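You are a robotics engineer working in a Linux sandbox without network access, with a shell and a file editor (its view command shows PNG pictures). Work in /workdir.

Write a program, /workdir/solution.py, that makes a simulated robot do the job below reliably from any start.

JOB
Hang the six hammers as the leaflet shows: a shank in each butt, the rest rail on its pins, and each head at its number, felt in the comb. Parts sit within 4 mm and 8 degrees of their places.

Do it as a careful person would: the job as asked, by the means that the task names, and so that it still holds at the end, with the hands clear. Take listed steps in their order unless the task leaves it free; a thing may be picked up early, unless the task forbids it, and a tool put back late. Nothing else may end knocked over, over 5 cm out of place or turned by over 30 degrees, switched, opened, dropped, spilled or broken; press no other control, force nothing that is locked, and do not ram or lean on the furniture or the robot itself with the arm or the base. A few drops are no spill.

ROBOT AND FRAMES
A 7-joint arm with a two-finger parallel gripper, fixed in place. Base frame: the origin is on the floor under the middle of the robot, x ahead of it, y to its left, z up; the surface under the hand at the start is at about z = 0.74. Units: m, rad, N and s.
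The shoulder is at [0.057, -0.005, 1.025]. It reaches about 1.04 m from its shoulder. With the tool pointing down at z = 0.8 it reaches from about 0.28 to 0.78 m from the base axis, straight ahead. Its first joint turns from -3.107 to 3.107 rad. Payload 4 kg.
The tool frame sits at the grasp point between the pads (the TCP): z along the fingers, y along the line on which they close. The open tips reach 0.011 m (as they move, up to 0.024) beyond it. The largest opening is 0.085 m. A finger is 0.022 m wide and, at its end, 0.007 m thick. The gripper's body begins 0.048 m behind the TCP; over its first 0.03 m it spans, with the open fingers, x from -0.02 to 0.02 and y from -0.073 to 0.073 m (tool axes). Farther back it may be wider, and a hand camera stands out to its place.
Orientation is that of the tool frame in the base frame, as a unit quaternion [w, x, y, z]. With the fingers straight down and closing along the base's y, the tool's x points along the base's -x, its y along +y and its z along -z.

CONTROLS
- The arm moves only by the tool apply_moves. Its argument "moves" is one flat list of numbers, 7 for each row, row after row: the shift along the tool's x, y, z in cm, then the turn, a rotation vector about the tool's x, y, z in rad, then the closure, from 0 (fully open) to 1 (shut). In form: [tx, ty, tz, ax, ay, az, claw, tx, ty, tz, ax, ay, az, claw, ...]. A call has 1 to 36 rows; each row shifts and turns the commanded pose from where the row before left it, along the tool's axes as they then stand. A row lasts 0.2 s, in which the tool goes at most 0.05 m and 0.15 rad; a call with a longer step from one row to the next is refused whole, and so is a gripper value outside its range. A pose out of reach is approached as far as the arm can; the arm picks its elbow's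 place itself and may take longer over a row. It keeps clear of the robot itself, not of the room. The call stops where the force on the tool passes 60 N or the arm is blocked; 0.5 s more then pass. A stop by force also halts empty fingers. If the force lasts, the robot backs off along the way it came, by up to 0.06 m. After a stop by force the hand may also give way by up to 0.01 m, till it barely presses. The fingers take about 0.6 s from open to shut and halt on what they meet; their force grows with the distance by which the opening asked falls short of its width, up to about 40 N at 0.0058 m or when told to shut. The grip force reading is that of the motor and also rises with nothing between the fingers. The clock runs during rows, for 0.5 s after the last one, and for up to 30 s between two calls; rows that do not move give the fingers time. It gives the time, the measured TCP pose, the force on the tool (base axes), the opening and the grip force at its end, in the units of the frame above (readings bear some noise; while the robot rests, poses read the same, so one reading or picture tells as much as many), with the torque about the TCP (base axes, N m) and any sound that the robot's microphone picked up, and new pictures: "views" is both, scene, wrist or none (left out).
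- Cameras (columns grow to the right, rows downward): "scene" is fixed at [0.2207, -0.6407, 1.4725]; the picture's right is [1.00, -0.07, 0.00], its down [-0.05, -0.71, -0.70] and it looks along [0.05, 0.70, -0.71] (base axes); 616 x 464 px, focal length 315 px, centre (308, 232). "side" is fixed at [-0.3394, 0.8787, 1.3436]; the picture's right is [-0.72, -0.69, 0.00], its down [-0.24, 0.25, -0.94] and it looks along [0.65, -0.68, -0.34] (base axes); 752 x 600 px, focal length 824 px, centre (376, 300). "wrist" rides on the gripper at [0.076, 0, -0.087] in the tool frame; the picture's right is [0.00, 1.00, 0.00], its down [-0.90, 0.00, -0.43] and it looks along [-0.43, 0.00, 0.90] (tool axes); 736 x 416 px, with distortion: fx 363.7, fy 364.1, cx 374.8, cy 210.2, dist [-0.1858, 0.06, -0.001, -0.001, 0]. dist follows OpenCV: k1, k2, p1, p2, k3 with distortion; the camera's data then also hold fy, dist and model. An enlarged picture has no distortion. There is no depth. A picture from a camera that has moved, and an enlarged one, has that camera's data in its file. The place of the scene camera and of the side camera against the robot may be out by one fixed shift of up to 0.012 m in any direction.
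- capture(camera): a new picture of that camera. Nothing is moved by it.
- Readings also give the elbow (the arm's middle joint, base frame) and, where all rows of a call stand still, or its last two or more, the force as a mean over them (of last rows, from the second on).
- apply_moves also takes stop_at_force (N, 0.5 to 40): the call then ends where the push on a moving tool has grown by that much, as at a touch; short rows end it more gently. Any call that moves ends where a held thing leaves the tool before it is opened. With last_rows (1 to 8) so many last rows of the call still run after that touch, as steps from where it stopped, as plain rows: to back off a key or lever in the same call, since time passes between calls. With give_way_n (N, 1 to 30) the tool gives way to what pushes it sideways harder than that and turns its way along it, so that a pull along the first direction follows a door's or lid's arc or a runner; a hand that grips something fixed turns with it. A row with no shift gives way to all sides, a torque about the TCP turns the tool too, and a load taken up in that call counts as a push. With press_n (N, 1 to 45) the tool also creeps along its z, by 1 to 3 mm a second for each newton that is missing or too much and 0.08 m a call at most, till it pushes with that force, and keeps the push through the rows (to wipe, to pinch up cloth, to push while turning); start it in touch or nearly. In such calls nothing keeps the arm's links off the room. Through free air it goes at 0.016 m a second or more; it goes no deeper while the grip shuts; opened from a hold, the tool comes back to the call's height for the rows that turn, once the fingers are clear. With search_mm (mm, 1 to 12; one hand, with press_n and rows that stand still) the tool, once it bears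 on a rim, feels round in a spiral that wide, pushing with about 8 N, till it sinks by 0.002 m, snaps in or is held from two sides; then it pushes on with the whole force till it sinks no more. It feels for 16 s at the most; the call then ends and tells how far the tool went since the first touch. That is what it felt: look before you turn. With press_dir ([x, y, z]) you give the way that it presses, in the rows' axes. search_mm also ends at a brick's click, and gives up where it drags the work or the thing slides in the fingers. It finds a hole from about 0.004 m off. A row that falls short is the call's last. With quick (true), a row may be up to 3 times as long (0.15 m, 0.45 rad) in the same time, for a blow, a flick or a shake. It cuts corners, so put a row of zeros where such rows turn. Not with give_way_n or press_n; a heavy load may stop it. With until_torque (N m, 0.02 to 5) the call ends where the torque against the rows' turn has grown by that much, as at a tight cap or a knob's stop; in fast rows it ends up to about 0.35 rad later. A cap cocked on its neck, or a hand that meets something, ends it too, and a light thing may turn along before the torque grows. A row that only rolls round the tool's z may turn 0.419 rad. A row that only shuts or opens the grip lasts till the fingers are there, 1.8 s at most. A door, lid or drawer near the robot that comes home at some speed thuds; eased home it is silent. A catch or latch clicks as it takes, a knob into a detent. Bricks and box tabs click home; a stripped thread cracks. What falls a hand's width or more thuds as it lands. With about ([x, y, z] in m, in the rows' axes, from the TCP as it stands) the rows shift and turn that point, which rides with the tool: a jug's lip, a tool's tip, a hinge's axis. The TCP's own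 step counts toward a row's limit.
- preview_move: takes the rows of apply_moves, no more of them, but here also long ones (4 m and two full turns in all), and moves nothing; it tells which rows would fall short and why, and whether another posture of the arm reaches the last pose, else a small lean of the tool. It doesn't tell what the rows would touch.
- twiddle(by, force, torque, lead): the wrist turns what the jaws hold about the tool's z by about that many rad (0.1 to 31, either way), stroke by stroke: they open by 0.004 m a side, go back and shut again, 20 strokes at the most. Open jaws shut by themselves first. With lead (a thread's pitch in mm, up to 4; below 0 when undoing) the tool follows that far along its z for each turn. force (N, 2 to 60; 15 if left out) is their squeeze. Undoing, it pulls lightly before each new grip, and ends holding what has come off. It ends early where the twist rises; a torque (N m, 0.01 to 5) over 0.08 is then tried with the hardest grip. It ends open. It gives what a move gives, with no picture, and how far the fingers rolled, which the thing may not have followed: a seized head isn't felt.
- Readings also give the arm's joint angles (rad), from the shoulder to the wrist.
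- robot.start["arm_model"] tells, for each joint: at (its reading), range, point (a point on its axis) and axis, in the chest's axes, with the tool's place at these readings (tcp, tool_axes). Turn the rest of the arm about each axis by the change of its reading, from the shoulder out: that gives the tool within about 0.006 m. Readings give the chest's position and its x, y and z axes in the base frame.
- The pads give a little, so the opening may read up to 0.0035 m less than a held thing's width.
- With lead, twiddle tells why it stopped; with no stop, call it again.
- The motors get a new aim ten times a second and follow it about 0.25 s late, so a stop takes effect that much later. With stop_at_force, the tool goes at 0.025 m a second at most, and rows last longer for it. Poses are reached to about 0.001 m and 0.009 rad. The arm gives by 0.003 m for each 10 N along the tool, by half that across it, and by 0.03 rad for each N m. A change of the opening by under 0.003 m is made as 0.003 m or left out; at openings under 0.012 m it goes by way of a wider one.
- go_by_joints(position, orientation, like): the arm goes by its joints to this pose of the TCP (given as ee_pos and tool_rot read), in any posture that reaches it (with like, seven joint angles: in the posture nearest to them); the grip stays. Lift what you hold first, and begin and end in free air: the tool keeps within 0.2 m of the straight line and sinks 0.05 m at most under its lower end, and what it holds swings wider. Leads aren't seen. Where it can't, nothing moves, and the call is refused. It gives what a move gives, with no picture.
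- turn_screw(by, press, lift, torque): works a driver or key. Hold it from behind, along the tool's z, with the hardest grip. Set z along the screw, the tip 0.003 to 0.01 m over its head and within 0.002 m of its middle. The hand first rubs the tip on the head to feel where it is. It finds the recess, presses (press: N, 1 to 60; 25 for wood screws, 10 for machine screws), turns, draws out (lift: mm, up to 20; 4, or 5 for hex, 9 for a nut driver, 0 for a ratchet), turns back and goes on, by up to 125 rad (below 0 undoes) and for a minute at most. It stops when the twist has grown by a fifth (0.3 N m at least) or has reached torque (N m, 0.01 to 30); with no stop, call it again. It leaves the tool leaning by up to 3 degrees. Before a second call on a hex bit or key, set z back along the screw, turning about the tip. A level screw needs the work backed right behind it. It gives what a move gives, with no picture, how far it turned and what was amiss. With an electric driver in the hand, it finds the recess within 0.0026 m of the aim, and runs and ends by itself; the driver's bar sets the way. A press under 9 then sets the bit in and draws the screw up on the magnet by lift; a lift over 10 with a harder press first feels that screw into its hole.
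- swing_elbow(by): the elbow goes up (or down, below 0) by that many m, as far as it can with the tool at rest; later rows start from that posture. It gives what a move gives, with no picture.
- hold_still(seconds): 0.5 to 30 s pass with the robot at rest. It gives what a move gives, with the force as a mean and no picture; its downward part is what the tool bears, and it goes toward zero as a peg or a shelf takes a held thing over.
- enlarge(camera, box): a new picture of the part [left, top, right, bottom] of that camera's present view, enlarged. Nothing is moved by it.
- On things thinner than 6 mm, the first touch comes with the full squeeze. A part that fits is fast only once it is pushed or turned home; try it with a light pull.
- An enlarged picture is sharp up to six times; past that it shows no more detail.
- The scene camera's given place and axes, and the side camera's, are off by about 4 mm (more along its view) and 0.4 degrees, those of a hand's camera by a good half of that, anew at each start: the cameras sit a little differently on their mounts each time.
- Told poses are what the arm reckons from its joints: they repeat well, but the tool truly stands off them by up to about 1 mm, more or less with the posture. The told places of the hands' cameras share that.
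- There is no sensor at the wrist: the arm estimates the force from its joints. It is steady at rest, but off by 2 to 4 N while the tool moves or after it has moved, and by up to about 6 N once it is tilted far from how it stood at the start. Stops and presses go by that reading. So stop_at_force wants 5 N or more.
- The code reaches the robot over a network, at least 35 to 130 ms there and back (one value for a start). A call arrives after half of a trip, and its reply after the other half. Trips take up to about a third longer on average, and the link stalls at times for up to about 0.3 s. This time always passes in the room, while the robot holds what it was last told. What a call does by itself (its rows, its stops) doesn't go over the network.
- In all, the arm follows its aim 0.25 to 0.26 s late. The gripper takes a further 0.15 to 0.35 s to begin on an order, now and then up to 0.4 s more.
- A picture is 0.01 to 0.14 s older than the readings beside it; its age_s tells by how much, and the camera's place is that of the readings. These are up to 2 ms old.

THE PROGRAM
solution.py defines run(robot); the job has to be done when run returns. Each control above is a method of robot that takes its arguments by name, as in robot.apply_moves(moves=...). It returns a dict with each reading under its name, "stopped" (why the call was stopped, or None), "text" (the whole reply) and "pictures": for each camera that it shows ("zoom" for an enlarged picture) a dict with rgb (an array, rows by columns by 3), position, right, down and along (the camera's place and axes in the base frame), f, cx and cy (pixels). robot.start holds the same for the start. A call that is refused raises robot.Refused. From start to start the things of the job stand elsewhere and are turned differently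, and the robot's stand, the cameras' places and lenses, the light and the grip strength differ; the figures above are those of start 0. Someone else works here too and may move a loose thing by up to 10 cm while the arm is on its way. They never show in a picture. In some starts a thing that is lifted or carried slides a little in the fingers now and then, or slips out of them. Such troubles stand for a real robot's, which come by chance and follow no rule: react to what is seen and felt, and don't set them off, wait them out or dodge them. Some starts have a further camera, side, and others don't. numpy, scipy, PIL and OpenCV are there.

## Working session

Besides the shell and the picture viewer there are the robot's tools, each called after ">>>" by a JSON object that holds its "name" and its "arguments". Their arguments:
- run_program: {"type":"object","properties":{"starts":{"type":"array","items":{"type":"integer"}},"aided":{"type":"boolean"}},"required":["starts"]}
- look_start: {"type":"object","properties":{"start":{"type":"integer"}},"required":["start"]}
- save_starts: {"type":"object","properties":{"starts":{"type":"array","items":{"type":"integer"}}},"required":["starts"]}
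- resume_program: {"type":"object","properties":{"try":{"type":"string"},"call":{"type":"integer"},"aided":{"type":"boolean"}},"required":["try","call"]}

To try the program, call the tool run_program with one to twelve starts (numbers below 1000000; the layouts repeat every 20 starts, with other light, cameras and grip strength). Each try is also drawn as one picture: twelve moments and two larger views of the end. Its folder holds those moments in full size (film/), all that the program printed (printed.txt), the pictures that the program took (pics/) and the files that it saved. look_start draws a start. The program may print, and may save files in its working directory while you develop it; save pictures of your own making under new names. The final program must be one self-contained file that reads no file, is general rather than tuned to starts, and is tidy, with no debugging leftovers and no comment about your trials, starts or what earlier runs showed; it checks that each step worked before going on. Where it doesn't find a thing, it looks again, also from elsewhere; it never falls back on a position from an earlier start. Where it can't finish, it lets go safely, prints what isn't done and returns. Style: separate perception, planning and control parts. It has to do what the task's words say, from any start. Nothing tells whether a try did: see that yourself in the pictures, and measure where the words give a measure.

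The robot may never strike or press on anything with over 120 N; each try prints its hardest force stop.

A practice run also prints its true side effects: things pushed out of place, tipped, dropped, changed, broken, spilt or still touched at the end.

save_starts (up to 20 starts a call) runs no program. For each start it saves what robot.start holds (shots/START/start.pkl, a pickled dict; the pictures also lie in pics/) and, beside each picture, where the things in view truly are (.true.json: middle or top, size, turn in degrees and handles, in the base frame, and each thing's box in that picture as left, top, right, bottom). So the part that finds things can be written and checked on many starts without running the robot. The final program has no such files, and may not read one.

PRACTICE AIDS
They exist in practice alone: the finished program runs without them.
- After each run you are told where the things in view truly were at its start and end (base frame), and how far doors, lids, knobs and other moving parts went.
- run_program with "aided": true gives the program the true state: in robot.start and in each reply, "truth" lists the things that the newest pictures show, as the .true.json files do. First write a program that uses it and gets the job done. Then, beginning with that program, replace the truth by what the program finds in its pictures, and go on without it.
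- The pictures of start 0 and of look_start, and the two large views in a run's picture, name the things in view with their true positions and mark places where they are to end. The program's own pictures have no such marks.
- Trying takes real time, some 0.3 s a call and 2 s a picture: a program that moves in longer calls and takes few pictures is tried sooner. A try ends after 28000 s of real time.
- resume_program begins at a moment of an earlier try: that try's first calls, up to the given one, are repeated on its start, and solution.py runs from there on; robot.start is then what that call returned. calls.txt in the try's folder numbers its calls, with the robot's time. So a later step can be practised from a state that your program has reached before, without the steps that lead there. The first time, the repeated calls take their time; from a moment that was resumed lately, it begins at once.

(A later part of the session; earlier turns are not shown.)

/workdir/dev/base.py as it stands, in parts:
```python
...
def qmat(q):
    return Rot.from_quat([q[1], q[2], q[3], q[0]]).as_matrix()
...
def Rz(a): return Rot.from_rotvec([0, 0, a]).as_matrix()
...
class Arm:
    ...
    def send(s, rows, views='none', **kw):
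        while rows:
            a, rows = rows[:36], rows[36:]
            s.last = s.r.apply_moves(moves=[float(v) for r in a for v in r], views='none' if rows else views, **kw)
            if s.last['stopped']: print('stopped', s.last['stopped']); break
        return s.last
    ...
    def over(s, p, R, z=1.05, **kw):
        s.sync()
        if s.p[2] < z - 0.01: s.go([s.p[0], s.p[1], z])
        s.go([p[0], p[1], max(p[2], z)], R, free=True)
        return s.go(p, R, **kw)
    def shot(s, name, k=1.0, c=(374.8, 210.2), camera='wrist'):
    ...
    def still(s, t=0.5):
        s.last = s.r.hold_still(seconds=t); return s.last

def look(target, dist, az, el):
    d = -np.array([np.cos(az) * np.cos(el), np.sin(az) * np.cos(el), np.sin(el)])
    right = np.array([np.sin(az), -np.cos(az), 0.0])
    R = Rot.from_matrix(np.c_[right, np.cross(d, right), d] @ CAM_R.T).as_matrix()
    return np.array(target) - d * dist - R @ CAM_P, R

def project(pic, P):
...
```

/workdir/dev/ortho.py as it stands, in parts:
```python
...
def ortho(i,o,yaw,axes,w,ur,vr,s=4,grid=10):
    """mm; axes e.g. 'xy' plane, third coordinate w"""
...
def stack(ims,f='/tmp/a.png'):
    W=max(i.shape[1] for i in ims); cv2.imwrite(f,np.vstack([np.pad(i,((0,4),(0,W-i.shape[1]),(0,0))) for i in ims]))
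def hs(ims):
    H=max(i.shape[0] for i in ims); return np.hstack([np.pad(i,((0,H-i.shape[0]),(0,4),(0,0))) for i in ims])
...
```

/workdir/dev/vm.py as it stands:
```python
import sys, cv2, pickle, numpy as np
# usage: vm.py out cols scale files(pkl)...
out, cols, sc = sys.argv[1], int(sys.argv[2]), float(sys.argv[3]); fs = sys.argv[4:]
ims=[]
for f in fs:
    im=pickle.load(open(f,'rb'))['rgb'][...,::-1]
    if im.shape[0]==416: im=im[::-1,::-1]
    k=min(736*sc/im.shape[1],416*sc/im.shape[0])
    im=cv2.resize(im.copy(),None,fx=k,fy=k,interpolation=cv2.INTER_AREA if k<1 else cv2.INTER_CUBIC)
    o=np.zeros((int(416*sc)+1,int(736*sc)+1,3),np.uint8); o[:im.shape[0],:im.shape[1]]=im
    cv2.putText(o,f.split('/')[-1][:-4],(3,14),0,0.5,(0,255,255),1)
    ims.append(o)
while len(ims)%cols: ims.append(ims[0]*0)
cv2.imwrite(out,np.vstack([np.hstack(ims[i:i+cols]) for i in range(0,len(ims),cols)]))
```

```bash
cd /workdir; head -50 runs/006_start0/printed.txt;  python3 dev/vm.py /tmp/a.png 3 .8 runs/006_start0/v*.pkl
```

```text
still [0.  0.  0.1] [0. 0. 0.] 13.3 [-2.1, 1.0, -0.9] 0.0852 0.1 0.297
still [0. 0. 0.] [0. 0. 0.] 14.3 [-2.0, 1.1, -0.9] 0.0852 0.1 0.297
still [0. 0. 0.] [0. 0. 0.] 15.4 [-2.1, 1.0, -0.9] 0.0852 0.0 0.297
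zero [0. 0. 0.] [0. 0. 0.] 16.2 [-2.1, 1.0, -0.9] 0.0852 0.0 0.297
zero [0. 0. 0.] [0. 0. 0.] 16.9 [-2.0, 1.0, -0.8] 0.0852 0.0 0.297
zero [0. 0. 0.] [0. 0. 0.] 17.7 [-2.0, 1.0, -0.8] 0.0852 0.0 0.297
x+.3 [0. 0. 0.] [0. 0. 0.] 18.5 [-2.0, 1.1, -0.9] 0.0852 0.1 0.297
x+.3 [0. 0. 0.] [0. 0. 0.] 19.2 [-2.0, 1.1, -0.9] 0.0852 0.0 0.297
x+.3 [0.83 0.36 0.2 ] [0. 0. 0.] 20.0 [-1.8, 1.1, -1.9] 0.0852 0.1 0.297
x+.3 [0.74 0.33 0.2 ] [0. 0. 0.] 20.8 [-1.8, 1.1, -1.9] 0.0852 0.1 0.297
x+.3 [0.74 0.33 0.3 ] [0. 0. 0.] 21.5 [-1.8, 1.0, -1.9] 0.0852 0.0 0.297
x+.3 [1.84 0.47 0.19] [0. 0. 0.] 22.3 [-0.4, 0.5, -0.7] 0.0852 0.1 0.297
x-.3 [ 0.76  0.24 -0.  ] [0. 0. 0.] 23.1 [-1.2, -0.3, -0.8] 0.0852 0.1 0.297
x-.3 [0.86 0.27 0.1 ] [0. 0. 0.] 23.8 [-1.2, -0.3, -0.8] 0.0852 0.0 0.297
x-.3 [ 0.86  0.27 -0.  ] [0. 0. 0.] 24.6 [-1.1, -0.3, -0.8] 0.0852 0.0 0.297
x-.3 [ 0.86  0.27 -0.  ] [0. 0. 0.] 25.3 [-1.2, -0.3, -0.8] 0.0852 0.1 0.297
x-.3 [-0.29 -0.09  0.  ] [0. 0. 0.] 26.1 [-1.1, 0.3, -1.5] 0.0852 0.0 0.297
x-.3 [-0.16 -0.15  0.  ] [0. 0. 0.] 26.9 [-1.1, 0.3, -1.5] 0.0852 0.0 0.297
y+.5 [-0.61  0.96  0.1 ] [0. 0. 0.] 27.6 [-0.9, 0.3, -1.8] 0.0852 0.1 0.297
y+.5 [-0.68  0.84 -0.1 ] [0. 0. 0.] 28.4 [-0.9, 0.3, -1.7] 0.0852 0.0 0.297
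y+.5 [-0.85  1.73  0.1 ] [0. 0. 0.] 29.2 [-1.8, -0.7, -1.6] 0.0852 0.0 0.297
y+.5 [-0.85  1.73 -0.2 ] [0. 0. 0.] 29.9 [-1.8, -0.7, -1.5] 0.0852 0.0 0.297
y-.5 [-0.85  1.73 -0.1 ] [0. 0. 0.] 30.7 [-1.8, -0.7, -1.5] 0.0852 0.1 0.297
y-.5 [-0.49  0.58 -0.1 ] [0. 0. 0.] 31.4 [-1.9, -0.7, -1.8] 0.0852 0.1 0.297
y-.5 [-0.43  0.7   0.1 ] [0. 0. 0.] 32.2 [-1.9, -0.7, -1.8] 0.0852 0.0 0.297
y-.5 [-0.1  -0.03  0.  ] [0. 0. 0.] 33.0 [-1.9, 0.7, -1.4] 0.0852 0.1 0.297
z+5 [-0.2   0.04  5.3 ] [0. 0. 0.] 33.7 [-1.6, 0.2, 0.1] 0.0852 0.0 0.297
z+5 [-0.12 -0.15 10.1 ] [0. 0. 0.] 34.5 [-2.0, -0.1, 0.1] 0.0852 0.1 0.297
z+5 [-0.39 -0.23 14.8 ] [0. 0. 0.] 35.3 [-1.4, -0.8, 0.9] 0.0852 0.1 0.295
z+5 [-0.43 -0.36 20.8 ] [0. 0. 0.] 36.0 [-1.0, 0.2, -0.5] 0.0852 0.1 0.295
z-20 [-0.3   0.64 -0.3 ] [ 0.3 -2.   0. ] 36.8 [-1.6, -0.2, -1.6] 0.0852 0.0 0.302
z+20 slow [-0.46  0.05 19.7 ] [0. 0. 0.] 39.4 [-1.3, -0.8, 0.9] 0.0852 0.0 0.3
z-20 [0.1  0.35 0.4 ] [0. 0. 0.] 40.1 [-1.2, -0.6, -2.4] 0.0852 0.1 0.307
z+20 force [-0.42  0.28 19.8 ] [0. 0. 0.] 41.5 [-0.9, -0.6, 0.4] 0.0852 0.1 0.305
z-20 [ 0.31 -0.01 -0.3 ] [0. 0. 0.] 42.2 [-0.9, -0.3, -2.5] 0.0852 0.1 0.284
rx+3 [-0.46  0.48  0.3 ] [ 5.3  4.9 -0. ] 43.0 [-1.4, 0.2, -1.9] 0.0852 0.1 0.288
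rx+3 [-0.03  0.1  -0.3 ] [ 7.6  3.2 -0. ] 43.8 [-2.1, 0.4, -2.0] 0.0852 0.0 0.288
rx+3 [-0.03  0.1  -0.2 ] [ 7.6  3.2 -0. ] 44.5 [-2.1, 0.3, -2.1] 0.0852 0.0 0.288
rz+3 [-0.03  0.1  -0.2 ] [ 5.3  4.9 -0. ] 45.3 [-2.1, 0.3, -2.0] 0.0852 0.1 0.288
rz+3 [-0.03  0.1  -0.2 ] [ 7.6  3.2 -0. ] 46.1 [-2.2, 0.3, -2.0] 0.0852 0.1 0.288
rz+3 [-0.03  0.1  -0.2 ] [ 7.6  3.2 -0. ] 46.8 [-2.1, 0.3, -2.0] 0.0852 0.1 0.288
claw 0.3 [19.52 37.94 99.1 ] [-0.9  5.9  4. ] 52.6 [-1.6, 0.3, -0.2] 0.0593 0.1 0.262
claw 0.5 [19.52 37.94 99.1 ] [-0.9  5.9  4. ] 54.0 [-1.6, 0.2, -0.2] 0.042 0.0 0.262
claw 0.6 [19.52 37.94 99.1 ] [-0.9  5.9  4. ] 55.3 [-1.6, 0.2, -0.2] 0.0341 0.0 0.262
claw 0.7 [19.52 37.94 99.1 ] [-0.9  5.9  4. ] 56.4 [-1.6, 0.3, -0.2] 0.0252 0.0 0.262
claw 0.8 [19.52 37.94 99.1 ] [-0.9  5.9  4. ] 57.5 [-1.7, 0.3, -0.3] 0.0173 0.0 0.262
claw 0.9 [19.52 37.94 99.1 ] [-0.9  5.9  4. ] 58.8 [-1.6, 0.2, -0.3] 0.0084 0.1 0.262
claw 1 [19.52 37.94 99.1 ] [-0.9  5.9  4. ] 59.9 [-1.6, 0.3, -0.3] 0.0 29.0 0.262
0.6921273365501467 [ 0.  -0.1  0.8] [ 0.0028  0.0057 -0.0022] [-0.4, 1.082, -0.649, 0.661, 0.564, 1.517, 1.588]
0.6996458032461854 [ 0.  -0.2 -1. ] [-0.0099 -0.0014 -0.0036] [-0.382, 1.098, -0.641, 0.623, 0.571, 1.524, 1.593]
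```

View /tmp/a.png

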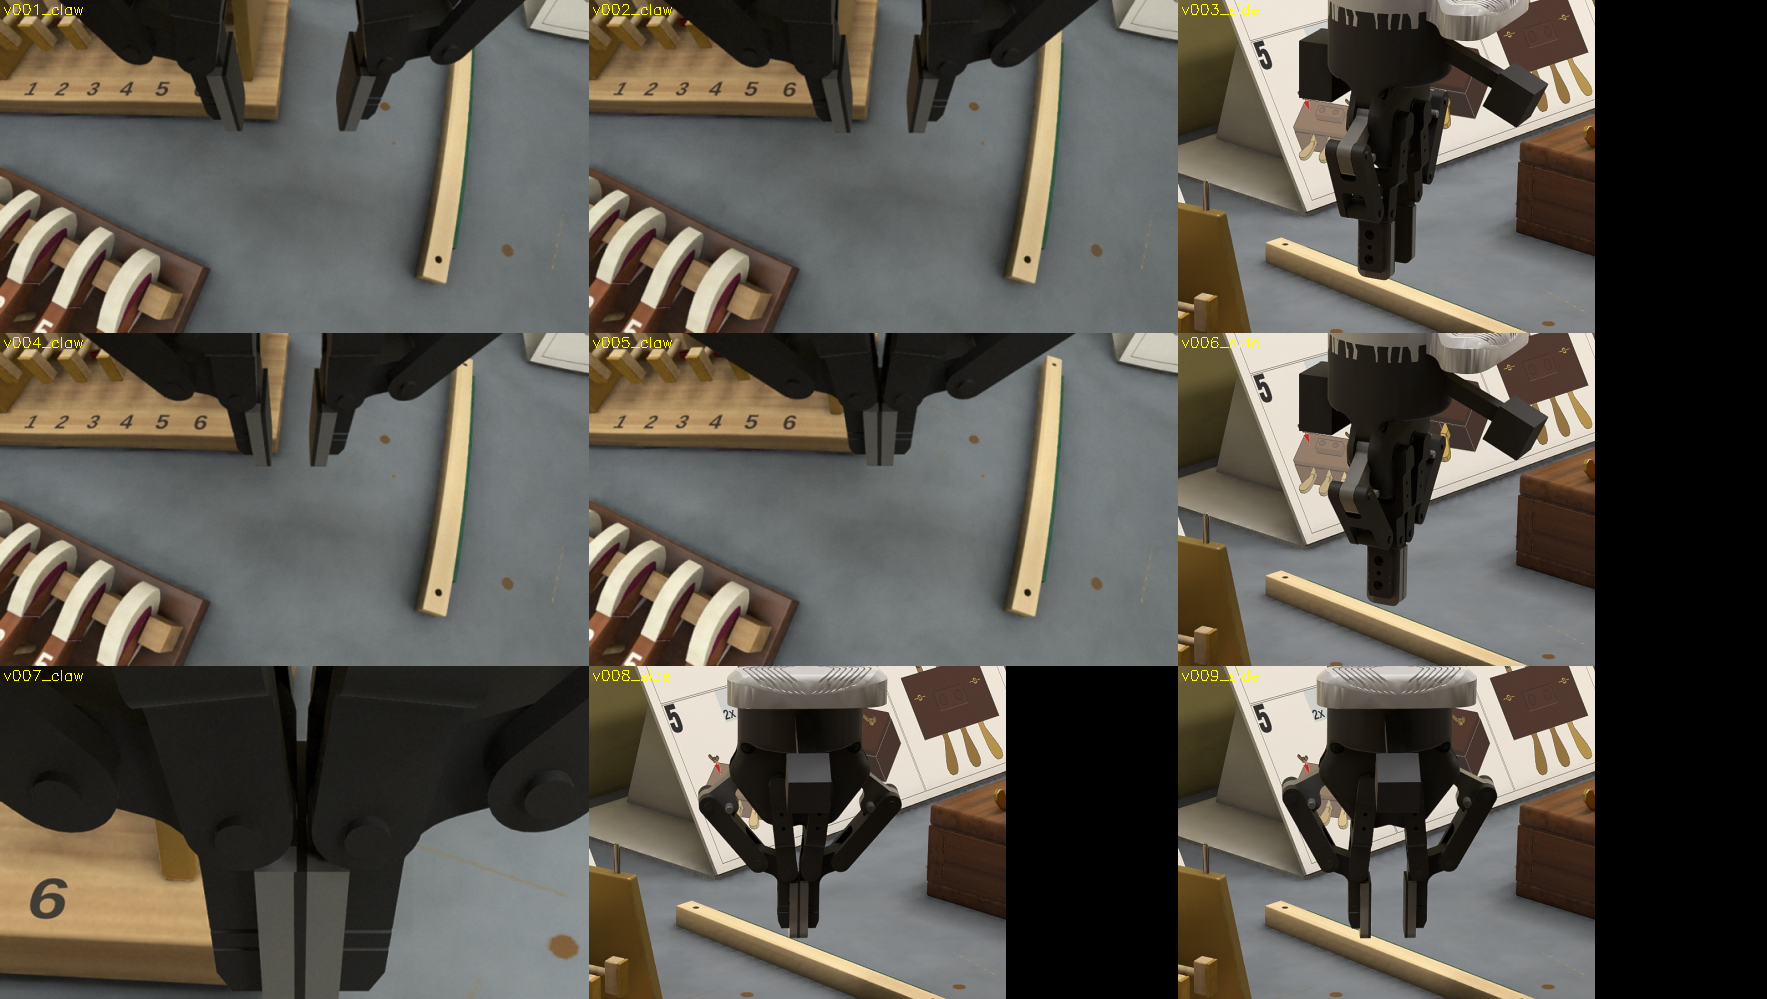

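```bash
cd /workdir; cat > dev/e5.py <<'E'
def run(robot):
    a = Arm(robot)
    p, R = look([0.609, 0.059, 0.828], .2, np.radians(194), np.radians(65))
    a.over(p, R); a.still()
    a.shot('s', 5)
    for i in range(7): a.send([[0.03,0,0,0,0,0,0]]); a.shot('x', 5)
    for i in range(4): a.send([[-0.03,0,0,0,0,0,0]]); a.shot('x', 5)
    for i in range(7): a.send([[0,0.03,0,0,0,0,0]]); a.shot('y', 5)
    for i in range(4): a.send([[0,-0.03,0,0,0,0,0]]); a.shot('y', 5)
    for i in range(4): a.send([[0,0,-1,0,0,0,0],[0,0,1,0,0,0,0]]); a.shot('z', 5)
    a.still(); a.shot('s', 5)
E
cat dev/base.py dev/e5.py > solution.py
```

```text
(no output)
```

>>> {"name": "run_program", "arguments": {"starts": [0]}}

```text
start 0: the program ran to its end; ended at 36 s after 59 calls; force stops 0; side effects: none; picture: runs/007_start0/film.png
truly, at the start (base frame, m): hammer jig middle [0.609, 0.059, 0.828], turned -76.0 degrees; hammer shank middle [0.346, 0.266, 0.802], turned -85.0 degrees; felt hammer head middle [0.413, 0.067, 0.779], turned -93.0 degrees; hammer shank middle [0.394, 0.27, 0.802], turned -85.0 degrees; felt hammer head middle [0.407, -0.061, 0.779], turned -93.0 degrees; hammer shank middle [0.35, 0.226, 0.802], turned -85.0 degrees; felt hammer head middle [0.41, 0.003, 0.779], turned -93.0 degrees; hammer shank middle [0.398, 0.231, 0.802], turned -85.0 degrees; felt hammer head middle [0.415, 0.099, 0.779], turned -93.0 degrees; hammer shank middle [0.354, 0.186, 0.802], turned -85.0 degrees; felt hammer head middle [0.408, -0.029, 0.779], turned -93.0 degrees; hammer shank middle [0.402, 0.191, 0.802], turned -85.0 degrees; felt hammer head middle [0.412, 0.035, 0.779], turned -93.0 degrees; hammer rest rail middle [0.609, -0.236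, 0.748], turned 176.0 degrees; head rack middle [0.407, 0.02, 0.761], turned -93.0 degrees; shank stand middle [0.374, 0.228, 0.755], turned -85.0 degrees
truly, at the end (base frame, m): hammer jig middle [0.609, 0.059, 0.828], turned -76.0 degrees; hammer shank middle [0.346, 0.266, 0.802], turned -85.0 degrees; felt hammer head middle [0.413, 0.067, 0.779], turned -93.0 degrees; hammer shank middle [0.394, 0.27, 0.802], turned -85.0 degrees; felt hammer head middle [0.407, -0.061, 0.779], turned -93.0 degrees; hammer shank middle [0.35, 0.226, 0.802], turned -85.0 degrees; felt hammer head middle [0.41, 0.003, 0.779], turned -93.0 degrees; hammer shank middle [0.398, 0.231, 0.802], turned -85.0 degrees; felt hammer head middle [0.415, 0.099, 0.779], turned -93.0 degrees; hammer shank middle [0.354, 0.186, 0.802], turned -85.0 degrees; felt hammer head middle [0.408, -0.029, 0.779], turned -93.0 degrees; hammer shank middle [0.402, 0.191, 0.802], turned -85.0 degrees; felt hammer head middle [0.412, 0.035, 0.779], turned -93.0 degrees; hammer rest rail middle [0.609, -0.236, 0.748], turned 176.0 degrees; head rack middle [0.407, 0.02, 0.761], turned -93.0 degrees; leaflet middle [0.858, 0.011, 0.873], turned -91.0 degrees
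```

```bash
cd /workdir; cat > /tmp/t.py <<'E'
import sys,glob; sys.path.insert(0,'dev')
from base import *
V=[pickle.load(open(f,'rb')) for f in sorted(glob.glob('runs/007_start0/v*.pkl'))]
g=lambda v: cv2.cvtColor(v['rgb'],cv2.COLOR_RGB2GRAY).astype(np.float32)
cv2.imwrite('/tmp/a.png',V[0]['rgb'][...,::-1])
T=np.array([0.609,0.059,0.828]); R0=qmat(V[0]['tool_rot'])
g0=g(V[0])[140:280,120:620]
for v in V:
    m=cv2.matchTemplate(g(v),g0,cv2.TM_CCOEFF_NORMED); y,x=np.unravel_index(m.argmax(),m.shape)
    dx=x+.5*(m[y,x-1]-m[y,x+1])/(m[y,x-1]-2*m[y,x]+m[y,x+1])-120; dy=y+.5*(m[y-1,x]-m[y+1,x])/(m[y-1,x]-2*m[y,x]+m[y+1,x])-140
    k=200/v['f']
    print(v['name'],'img mm',np.round([dx*k,dy*k],2),'pred',((project(v,T)-project(V[0],T))[0]*k).round(2),'cam',(R0.T@(v['position']-V[0]['position'])*1e3).round(2),'ee',(R0.T@(np.array(v['ee_pos'])-V[0]['ee_pos'])*1e3).round(2),(Rot.from_matrix(R0.T@qmat(v['tool_rot'])).as_rotvec()*1e3).round(1),np.round(np.array(v['q'])-V[0]['q'],3)*1e3)
E
python3 /tmp/t.py
```

```text
s img mm [ 0. -0.] pred [0. 0.] cam [0. 0. 0.] ee [0. 0. 0.] [0. 0. 0.] [0. 0. 0. 0. 0. 0. 0.]
x img mm [-0.    0.08] pred [-0.02  0.16] cam [0.1  0.02 0.1 ] ee [-0.  -0.   0.1] [0. 0. 0.] [0. 0. 0. 0. 0. 0. 0.]
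x img mm [0.   0.07] pred [-0.    0.07] cam [-0.  -0.   0.1] ee [-0.  -0.   0.1] [0. 0. 0.] [0. 0. 0. 0. 0. 0. 0.]
x img mm [-0.    0.07] pred [-0.    0.07] cam [-0.  -0.   0.1] ee [-0.  -0.   0.1] [0. 0. 0.] [0. 0. 0. 0. 0. 0. 0.]
x img mm [-0.33  0.96] pred [-0.13  1.12] cam [ 1.21  0.09 -0.09] ee [ 1.04  0.36 -0.09] [0. 0. 0.] [ 2. -4.  0.  4.  2. -4.  0.]
x img mm [-0.31  0.94] pred [-0.13  1.16] cam [1.21 0.09 0.01] ee [ 0.95  0.34 -0.09] [0. 0. 0.] [ 2. -4.  0.  4.  0. -4.  0.]
x img mm [0.82 1.37] pred [0.85 1.37] cam [ 1.45 -0.88  0.11] ee [ 1.45 -0.88  0.21] [0. 0. 0.] [ 0. -4.  0.  5.  0. -4.  2.]
x img mm [0.37 2.1 ] pred [0.58 2.15] cam [ 2.42 -0.64  0.02] ee [ 2.45 -0.32  0.12] [0. 0. 0.] [ 0. -5.  0.  9.  2. -6.  2.]
x img mm [0.43 2.11] pred [0.59 2.22] cam [ 2.42 -0.64  0.12] ee [ 2.45 -0.32  0.12] [0. 0. 0.] [ 0. -5.  0.  9.  2. -6.  2.]
x img mm [0.77 1.34] pred [0.81 1.36] cam [ 1.43 -0.78  0.11] ee [ 1.6  -0.63  0.21] [0. 0. 0.] [ 0. -4.  0.  5.  0. -4.  2.]
x img mm [-0.34  1.  ] pred [-0.44  1.01] cam [1.12 0.48 0.01] ee [0.97 0.24 0.21] [0. 0. 0.] [ 2. -4.  0.  5.  0. -4.  0.]
x img mm [-0.2   1.13] pred [-0.34  1.11] cam [1.14 0.39 0.11] ee [0.99 0.14 0.31] [0. 0. 0.] [ 2. -4.  0.  5.  0. -4.  0.]
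y img mm [-0.23  1.09] pred [-0.34  1.06] cam [1.14 0.39 0.01] ee [0.99 0.14 0.31] [0. 0. 0.] [ 2. -4.  0.  5.  0. -4.  0.]
y img mm [-0.2  1.1] pred [-0.23  1.12] cam [1.16 0.29 0.11] ee [0.99 0.14 0.31] [0. 0. 0.] [ 2. -4.  0.  5.  0. -4.  0.]
y img mm [-0.23  1.1 ] pred [-0.34  1.1 ] cam [1.14 0.39 0.11] ee [0.99 0.14 0.31] [0. 0. 0.] [ 2. -4.  0.  5.  0. -4.  0.]
y img mm [-1.23  0.79] pred [-1.11  0.84] cam [0.85 1.14 0.01] ee [0.73 1.21 0.21] [0. 0. 0.] [ 4. -2.  0.  4.  0. -4. -2.]
y img mm [-1.16  0.85] pred [-1.02  0.88] cam [0.88 1.04 0.01] ee [0.78 1.02 0.21] [0. 0. 0.] [ 4. -2.  0.  4.  0. -4. -2.]
y img mm [-1.16  0.83] pred [-1.01  0.86] cam [0.88 1.04 0.01] ee [0.75 1.11 0.21] [0. 0. 0.] [ 4. -2.  0.  4.  0. -4. -2.]
y img mm [-2.23  0.5 ] pred [-1.74  0.55] cam [0.49 1.77 0.11] ee [0.47 2.28 0.01] [0. 0. 0.] [ 6. -2.  0.  4.  0. -2. -4.]
y img mm [-2.13  0.61] pred [-1.68  0.73] cam [0.61 1.7  0.21] ee [0.51 2.08 0.21] [0. 0. 0.] [ 6. -2.  0.  4.  0. -2. -4.]
y img mm [-1.04  0.96] pred [-1.13  0.77] cam [0.85 1.14 0.01] ee [0.78 1.02 0.31] [0. 0. 0.] [ 4. -2.  0.  4.  0. -4. -2.]
y img mm [-1.15  0.83] pred [-1.2  0.6] cam [ 0.73  1.21 -0.09] ee [0.73 1.21 0.21] [0. 0. 0.] [ 4. -2.  0.  4.  0. -4. -2.]
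y img mm [-1.15  0.88] pred [-1.21  0.66] cam [0.73 1.21 0.01] ee [0.75 1.11 0.21] [0. 0. 0.] [ 4. -2.  0.  4.  0. -4. -2.]
z img mm [-0.99  0.85] pred [-1.07  0.61] cam [0.56 1.07 0.01] ee [0.49 0.94 0.3 ] [0. 0. 0.] [ 4. -2.  2.  2. -1. -2.  0.]
z img mm [-0.89  0.76] pred [-0.98  0.64] cam [ 0.59  0.97 -0.09] ee [0.39 0.92 0.1 ] [0. 0. 0.] [ 6. -2.  4.  2. -1.  0.  0.]
z img mm [-1.08  1.09] pred [-1.13  0.92] cam [ 1.17  1.11 -0.29] ee [ 1.19  1.02 -0.09] [0. 0. 0.] [ 7. -4.  6.  5. -3. -2.  2.]
z img mm [-1.13  1.1 ] pred [-1.17  0.9 ] cam [0.85 1.14 0.01] ee [0.75 1.11 0.41] [0. 0. 0.] [ 7. -2.  7.  4. -5. -2.  2.]
s img mm [-0.86  0.72] pred [-0.92  0.55] cam [ 0.8   0.92 -0.29] ee [ 0.71  0.9  -0.09] [0. 0. 0.] [ 7. -2.  9.  4. -5. -2.  2.]
```

```bash
cd /workdir; cat > dev/wf.py <<'E'
import sys, pickle, numpy as np, cv2
sys.path.insert(0,'dev')
from base import *
from scipy.spatial import ConvexHull
class Shape:
    def __init__(s): s.P=[];s.T=[];s.r=[];s.solids=[]
    def line(s,a,b,n,r=0):
        a,b=np.array(a,float),np.array(b,float)
        for t in (np.arange(n)+1)/(n+1): s.P.append(a+(b-a)*t); s.T.append((b-a)/np.linalg.norm(b-a)); s.r.append(r)
    def loop(s,pts,n):
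        for i in range(len(pts)): s.line(pts[i],pts[(i+1)%len(pts)],n[i%len(n)])
    def ring(s,c,r,n=12,a0=0,a1=2*np.pi):
        for a in a0+(np.arange(n)+.5)*(a1-a0)/n: s.P.append(np.array(c)+[r*np.cos(a),r*np.sin(a),0]); s.T.append([-np.sin(a),np.cos(a),0]); s.r.append(0)
    def solid(s,pts): s.solids.append(np.array(pts,float))
    def prism(s,x0,x1,yz,nx,ny):
        A=[(x0,y,z) for y,z in yz];B=[(x1,y,z) for y,z in yz]
        s.solid(A+B)
        if nx:
            for a,b in zip(A,B): s.line(a,b,nx)
        s.loop(A,ny);s.loop(B,ny)
    def box(s,x0,x1,y0,y1,z0,z1,n):
        s.prism(x0,x1,[(y0,z0),(y1,z0),(y1,z1),(y0,z1)],n[0],[n[1],n[2]])
    def rod(s,a,b,r,n): s.line(a,b,n,r); s.line(a,b,n,-r)
    def done(s): s.P=np.array(s.P);s.T=np.array(s.T,float);s.r=np.array(s.r,float); return s
    def outline(s,eye):
        n=np.cross(s.T,s.P-eye); n/=np.linalg.norm(n,axis=1,keepdims=True)
        return s.P+n*s.r[:,None]
    def visible(s,P,eye):
        ok=np.ones(len(P),bool); D=eye-P
        for pts in s.solids:
            E=ConvexHull(pts).equations
            a=P@E[:,:3].T+E[:,3]+0.25; d=D@E[:,:3].T
            t=-a/np.where(np.abs(d)<1e-9,1e-9,d)
            ok&=~(np.where(d<0,t,0).max(1).clip(0)<np.where(d>=0,t,1).min(1).clip(max=1))
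        return ok
def proj(v,P):
    c=(P-v['Pc'])@v['Cc']; return c[...,:2]/c[...,2:]*v['f']+[v['cx'],v['cy']]-0.5
def measure(v,uv,n,R):
    if 'img' not in v: v['img']=cv2.GaussianBlur(np.log(v['rgb'].astype(np.float32)+30),(0,0),0.7)
    s=np.arange(-R-1,R+1.01,.5); t=np.c_[-n[:,1],n[:,0]]
    pr=0
    for k in (-2,0,2):
        q=(uv[:,None]+n[:,None]*s[None,:,None]+t[:,None]*k).astype(np.float32)
        pr=pr+cv2.remap(v['img'],q[...,0],q[...,1],cv2.INTER_CUBIC)/3
    g=np.linalg.norm(pr[:,2:]-pr[:,:-2],axis=2); s=s[1:-1]
    pk=(g[:,1:-1]>=g[:,2:])&(g[:,1:-1]>g[:,:-2])
    sc=pk*g[:,1:-1]*np.exp(-(s[1:-1]/R)**2)
    j=sc.argmax(1)+1;i=np.arange(len(g))
    d=s[j]+.25*(g[i,j-1]-g[i,j+1])/np.minimum(g[i,j-1]-2*g[i,j]+g[i,j+1],-1e-6)
    return d, np.clip((g[i,j]-.02)/.08,0,1)*(sc.max(1)>0)
def fitparams(views,build,par,fixed=(),ranges=(2.5,2,1.5,1,1,.8,.8,.8),draw=None,z0=.74,pervw=True):
    keys=[k for k in par if k not in fixed]; x=np.array([par[k] for k in keys],float); x0=x.copy()
    def world(x):
        p=dict(par,**dict(zip(keys,x))); return build(p).done(),Rz(np.radians(p['yaw'])),np.array([p['X'],p['Y'],z0*1e3+p.get('Z',0)])*1e-3
    def pts(w,v):
        sh,R,o=w; eye=(v['Pc']-o)@R*1e3; P=sh.outline(eye); return P,eye,proj(v,P*1e-3@R.T+o)
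    for it,rg in enumerate(ranges):
        w=world(x); ws=[world(x+.01*e) for e in np.eye(len(x))]
        H=np.eye(len(x))*.3; b=.3*(x0-x); ims=[]; rr=[]
        for v in views:
            P,eye,uv=pts(w,v); t=proj(v,(P+w[0].T*.1)*1e-3@w[1].T+w[2])-uv; L=np.linalg.norm(t,axis=1); t/=L[:,None]; n=np.c_[-t[:,1],t[:,0]]
            k=v['f']/np.linalg.norm(P-eye,axis=1)
            ok=w[0].visible(P,eye)&(uv>8).all(1)&(uv<[728,408]).all(1)&(L>.025*k)
            if ok.sum()<5: continue
            d,q=measure(v,uv[ok],n[ok],max(2,np.ceil(rg*np.median(k))))
            J=np.array([((pts(u,v)[2]-uv)*n).sum(1)[ok]/.01 for u in ws]).T/k[ok,None]; r=d/k[ok]
            W=q/(1+(r/(rg/3))**2)**2/.3**2
            if pervw and it>2:
                N=n[ok]; Hn=N.T@(N*W[:,None])+np.eye(2)*10; sft=np.linalg.solve(Hn,N.T@(W*r)); r=r-N@sft; W=q/(1+(r/(rg/3))**2)**2/.3**2; v['sft']=sft
                J=J-0.9*N@np.linalg.solve(Hn,N.T@(J*W[:,None]))
            H+=J.T@(J*W[:,None]); b+=J.T@(W*r); rr.append(r[q>.5])
            if draw and it==len(ranges)-1:
                im=cv2.resize(v['rgb'][...,::-1],None,fx=2,fy=2)
                for u,e,qq in zip(uv[ok],r,q): cv2.circle(im,tuple(int(round(c*2+.5)) for c in u),2,(255,0,0) if qq<.2 else (0,255,0) if abs(e)<.4 else (0,0,255),-1)
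                ims.append(im[::-1,::-1])
        x+=np.linalg.solve(H,b)
    sd=np.sqrt(np.diag(np.linalg.inv(H)))
    print('median |r| mm',np.median(np.abs(np.concatenate(rr))))
    print(', '.join('%s=%.2f%s'%(k,a,'?' if s>.15 else '') for k,a,s in zip(keys,x,sd)))
    if draw: cv2.imwrite('/tmp/a.png',np.vstack([ims[i] for i in draw]))
    return dict(par,**dict(zip(keys,x)))
E
cat > dev/fj.py <<'E'
exec(open('dev/wf.py').read())
V=pickle.load(open('/tmp/V0.pkl','rb'))
def jig(p):
    s=Shape(); g=type('o',(),p)
    s.box(-g.bx,g.bx,-g.by,g.by,0,g.bz,(24,14,2))
    for k in(-1,1):
        s.prism(k*g.ci,k*g.co,[(g.c0,g.bz),(g.c1,g.bz),(g.c2,g.cz),(g.c3,g.cz)],2,[10])
        s.prism(k*g.ci,k*g.co,[(g.p0,g.cz),(g.c2,g.cz),(g.c2,g.pz),(g.p1,g.pz)],2,[2,6])
        s.rod((k*g.px,g.py,g.cz),(k*g.px,g.py,g.cz+15),g.pr,6)
    s.box(-g.ci,g.ci,g.m0,g.m1,g.mz0,g.mz1,(20,2,2))
    xs=(np.arange(6)-2.5)*g.pitch
    ed=np.r_[-g.ci,np.c_[xs-g.nw,xs+g.nw].ravel(),g.ci]
    for i in range(7):
        a,b=ed[2*i],ed[2*i+1]
        s.solid([(x,y,z) for x in(a,b) for y in(g.k0,g.k1) for z in(g.kz0,g.kz1)])
        s.loop([(a,g.k0,g.kz1),(b,g.k0,g.kz1),(b,g.k1,g.kz1),(a,g.k1,g.kz1)],[3])
    s.line((-g.ci,g.k0,g.kz0),(g.ci,g.k0,g.kz0),20);s.line((-g.ci,g.k1,g.kz0),(g.ci,g.k1,g.kz0),20)
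    for i,x in enumerate(xs):
        z=p['n%d'%i]
        s.solid([(x+d,y,zz) for d in(-g.nw-1,g.nw+1) for y in(g.k0,g.k1) for zz in(g.kz0,z)])
        for y in(g.k0,g.k1): s.line((x-g.nw,y,z),(x+g.nw,y,z),4)
        s.box(x-g.uw,x+g.uw,g.u0,g.u1,g.uz0,g.uz,(4,4,3))
        s.ring((x,g.hy,g.hz),g.hr,12)
        s.ring((x,g.hy,g.uz),g.hr2,12)
        s.box(x-g.tw,x+g.tw,g.t0,g.t1,g.tz0,g.tz,(3,3,3))
    return s
par=dict(X=609,Y=59,Z=0,yaw=-76.3,bx=140,by=75,bz=24,ci=110,co=120,c0=-54,c1=64,c2=46,c3=-32,cz=120,p0=17,p1=27,pz=176,px=115,py=-21,pr=2,m0=13,m1=35,mz0=50,mz1=85,pitch=32,nw=7,k0=29,k1=45,kz0=150,kz1=176,uw=6,u0=-7,u1=7,uz0=74,uz=88,hy=0,hz=87,hr=3.2,hr2=4.2,tw=5,t0=-44,t1=-34,tz0=50,tz=70,**{'n%d'%i:160+1.6*i for i in range(6)})
par=fitparams(V[:15],jig,par,ranges=(5,4,4,3,3,2.5,2,1.5,1,1,.8,.8,.8),draw=[2,3])
E
python3 dev/fj.py
```

```text
median |r| mm 0.2997308793791571
X=608.35, Y=59.27, Z=3.18, yaw=-76.45, bx=139.84, by=74.83, bz=18.88?, ci=110.73, co=119.54, c0=-54.42, c1=64.80, c2=46.80, c3=-31.99, cz=113.56, p0=18.27, p1=28.77, pz=170.66?, px=114.90, py=-20.69, pr=2.02, m0=11.14, m1=37.87, mz0=58.18?, mz1=77.60?, pitch=31.99, nw=7.16, k0=30.06, k1=45.24, kz0=143.72?, kz1=171.73, uw=6.08, u0=-7.08, u1=10.92, uz0=70.31?, uz=85.87, hy=0.76, hz=87.27?, hr=3.18, hr2=2.85, tw=4.86, t0=-44.54, t1=-36.03, tz0=50.90?, tz=71.65, n0=156.76?, n1=158.35?, n2=159.87?, n3=161.47?, n4=163.10?, n5=164.63?
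```

View /tmp/a.png

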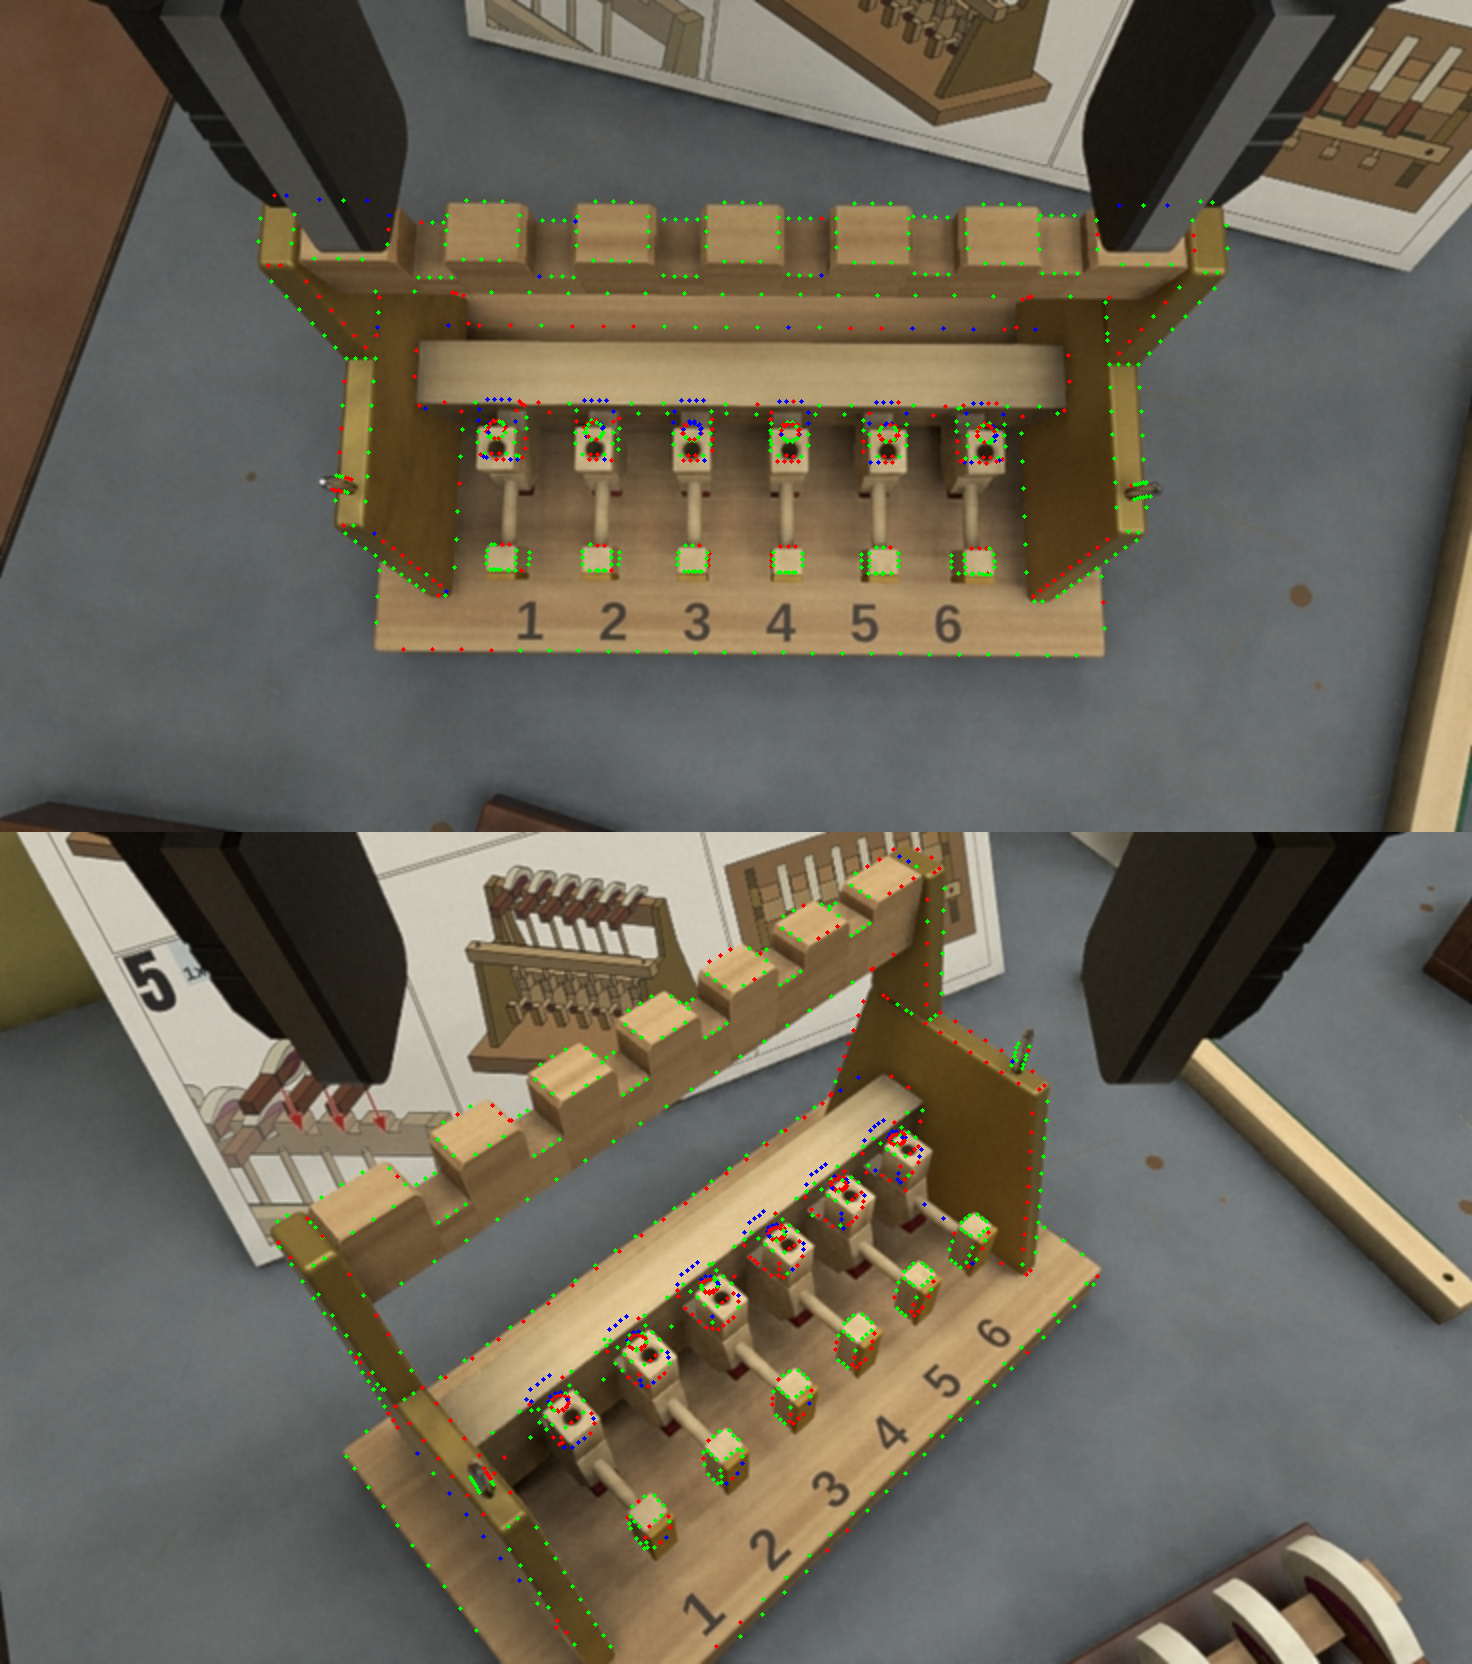

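```bash
cd /workdir; cat > /tmp/t.py <<'E'
exec(open('dev/wf.py').read())
V=pickle.load(open('/tmp/V0.pkl','rb'))
def tri(obs):
    A=np.zeros((3,3));b=np.zeros(3)
    for i,x,y in obs:
        v=V[i];u=np.array([736-x/2,416-(y%832)/2]); r=v['Cc']@np.r_[(u-[v['cx'],v['cy']])/v['f'],1]; r/=np.linalg.norm(r)
        M=np.eye(3)-np.outer(r,r);A+=M;b+=M@v['Pc']
    return ((np.linalg.solve(A,b)-[.60835,.05927,.74])@Rz(np.radians(-76.45))*1e3).round(1)
print(tri([(2,692,449),(3,720,1297)]),tri([(2,497,446),(3,571,1416)]),tri([(2,1062,345),(3,888,1074)]),tri([(2,1063,408),(3,923,1099)]), tri([(2,1158,488),(3,1031,1030)]))
E
python3 /tmp/t.py
```

```text
[-16.1  -5.1  88.7] [-79.8  -4.8  87.9] [109.1  31.2  81.9] [107.    9.8  84.8] [114.7 -21.4 137. ]
```

```bash
cd /workdir; sed -i 's/^par=dict(X=609.*/par=dict(X=608.35,Y=59.27,Z=0,yaw=-76.45,bx=140,by=75,bz=22,ci=110,co=120,c0=-55,c1=65,c2=47,c3=-32,cz=118,p0=18,p1=28.5,pz=174,px=115,py=-20.7,pr=2,m0=10,m1=31,mz0=56,mz1=84,pitch=32,nw=7,k0=30,k1=45,kz0=147,kz1=175,uw=6,u0=-12,u1=2,uz0=74,uz=89,hy=-5,hz=88,hr=3.2,hr2=4.2,tw=5,t0=-44.5,t1=-36,tz0=54,tz=75,**{"n%d"%i:160+1.6*i for i in range(6)})/; s/ranges=(5,4,4,3,3,2.5,2,1.5,1,1,.8,.8,.8),draw=\[2,3\]/fixed=["Z"],ranges=(2.5,2,2,1.5,1.5,1,1,1,.8,.8,.8,.6,.6),draw=[0,11]/' dev/fj.py; python3 dev/fj.py
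```

```text
median |r| mm 0.135797157548183
X=607.81, Y=59.14, yaw=-76.44, bx=139.78, by=74.79, bz=22.18, ci=110.56, co=119.52, c0=-54.47, c1=64.25, c2=46.68, c3=-31.86, cz=116.79, p0=18.20, p1=29.21, pz=173.79, px=114.83, py=-20.72, pr=2.03, m0=11.08, m1=33.00, mz0=55.47?, mz1=80.91, pitch=31.97, nw=7.16, k0=30.12, k1=45.26, kz0=146.80, kz1=174.91, uw=6.02, u0=-11.87, u1=2.19, uz0=74.22, uz=88.98, hy=-5.00, hz=88.00?, hr=3.20?, hr2=2.53, tw=4.86, t0=-44.56, t1=-36.10, tz0=54.16, tz=74.90, n0=159.88, n1=161.49, n2=163.02, n3=164.57, n4=166.17, n5=167.73
```

View /tmp/a.png

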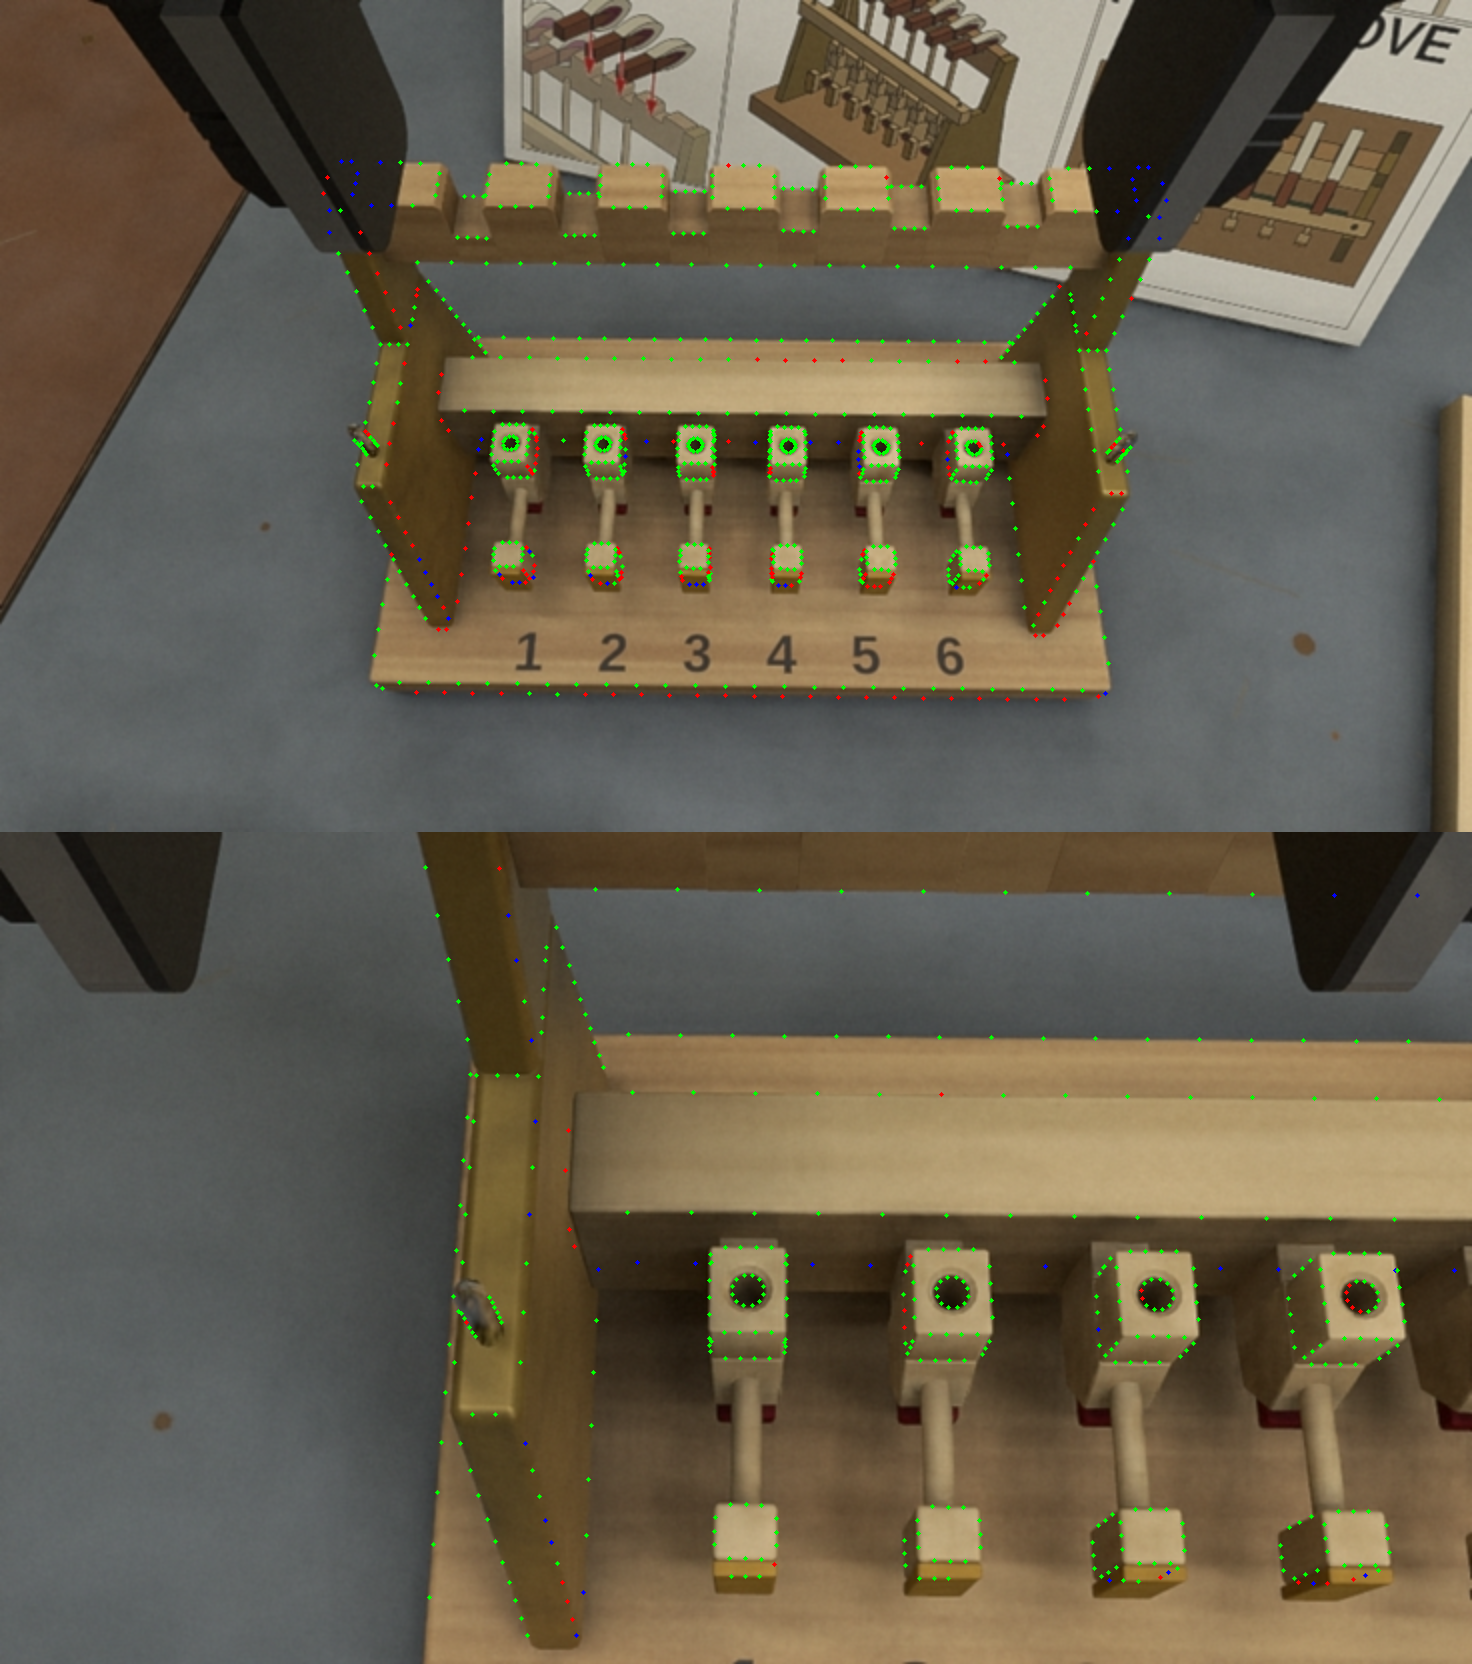

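```bash
cd /workdir; cat > /tmp/o.py <<'E'
exec(open('dev/ortho.py').read())
K=np.array([.407,.02,.739])
stack([ortho(16,K,-93,'xy',45,(-115,115),(-55,55),s=5), hs([ortho(21,K,-93,'yz',85,(-45,55),(10,60),s=10,grid=5)]), ortho(17,K,-93,'xz',-47.5,(-115,115),(-5,30),s=5)])
E
python3 /tmp/o.py
```

```text
(no output)
```

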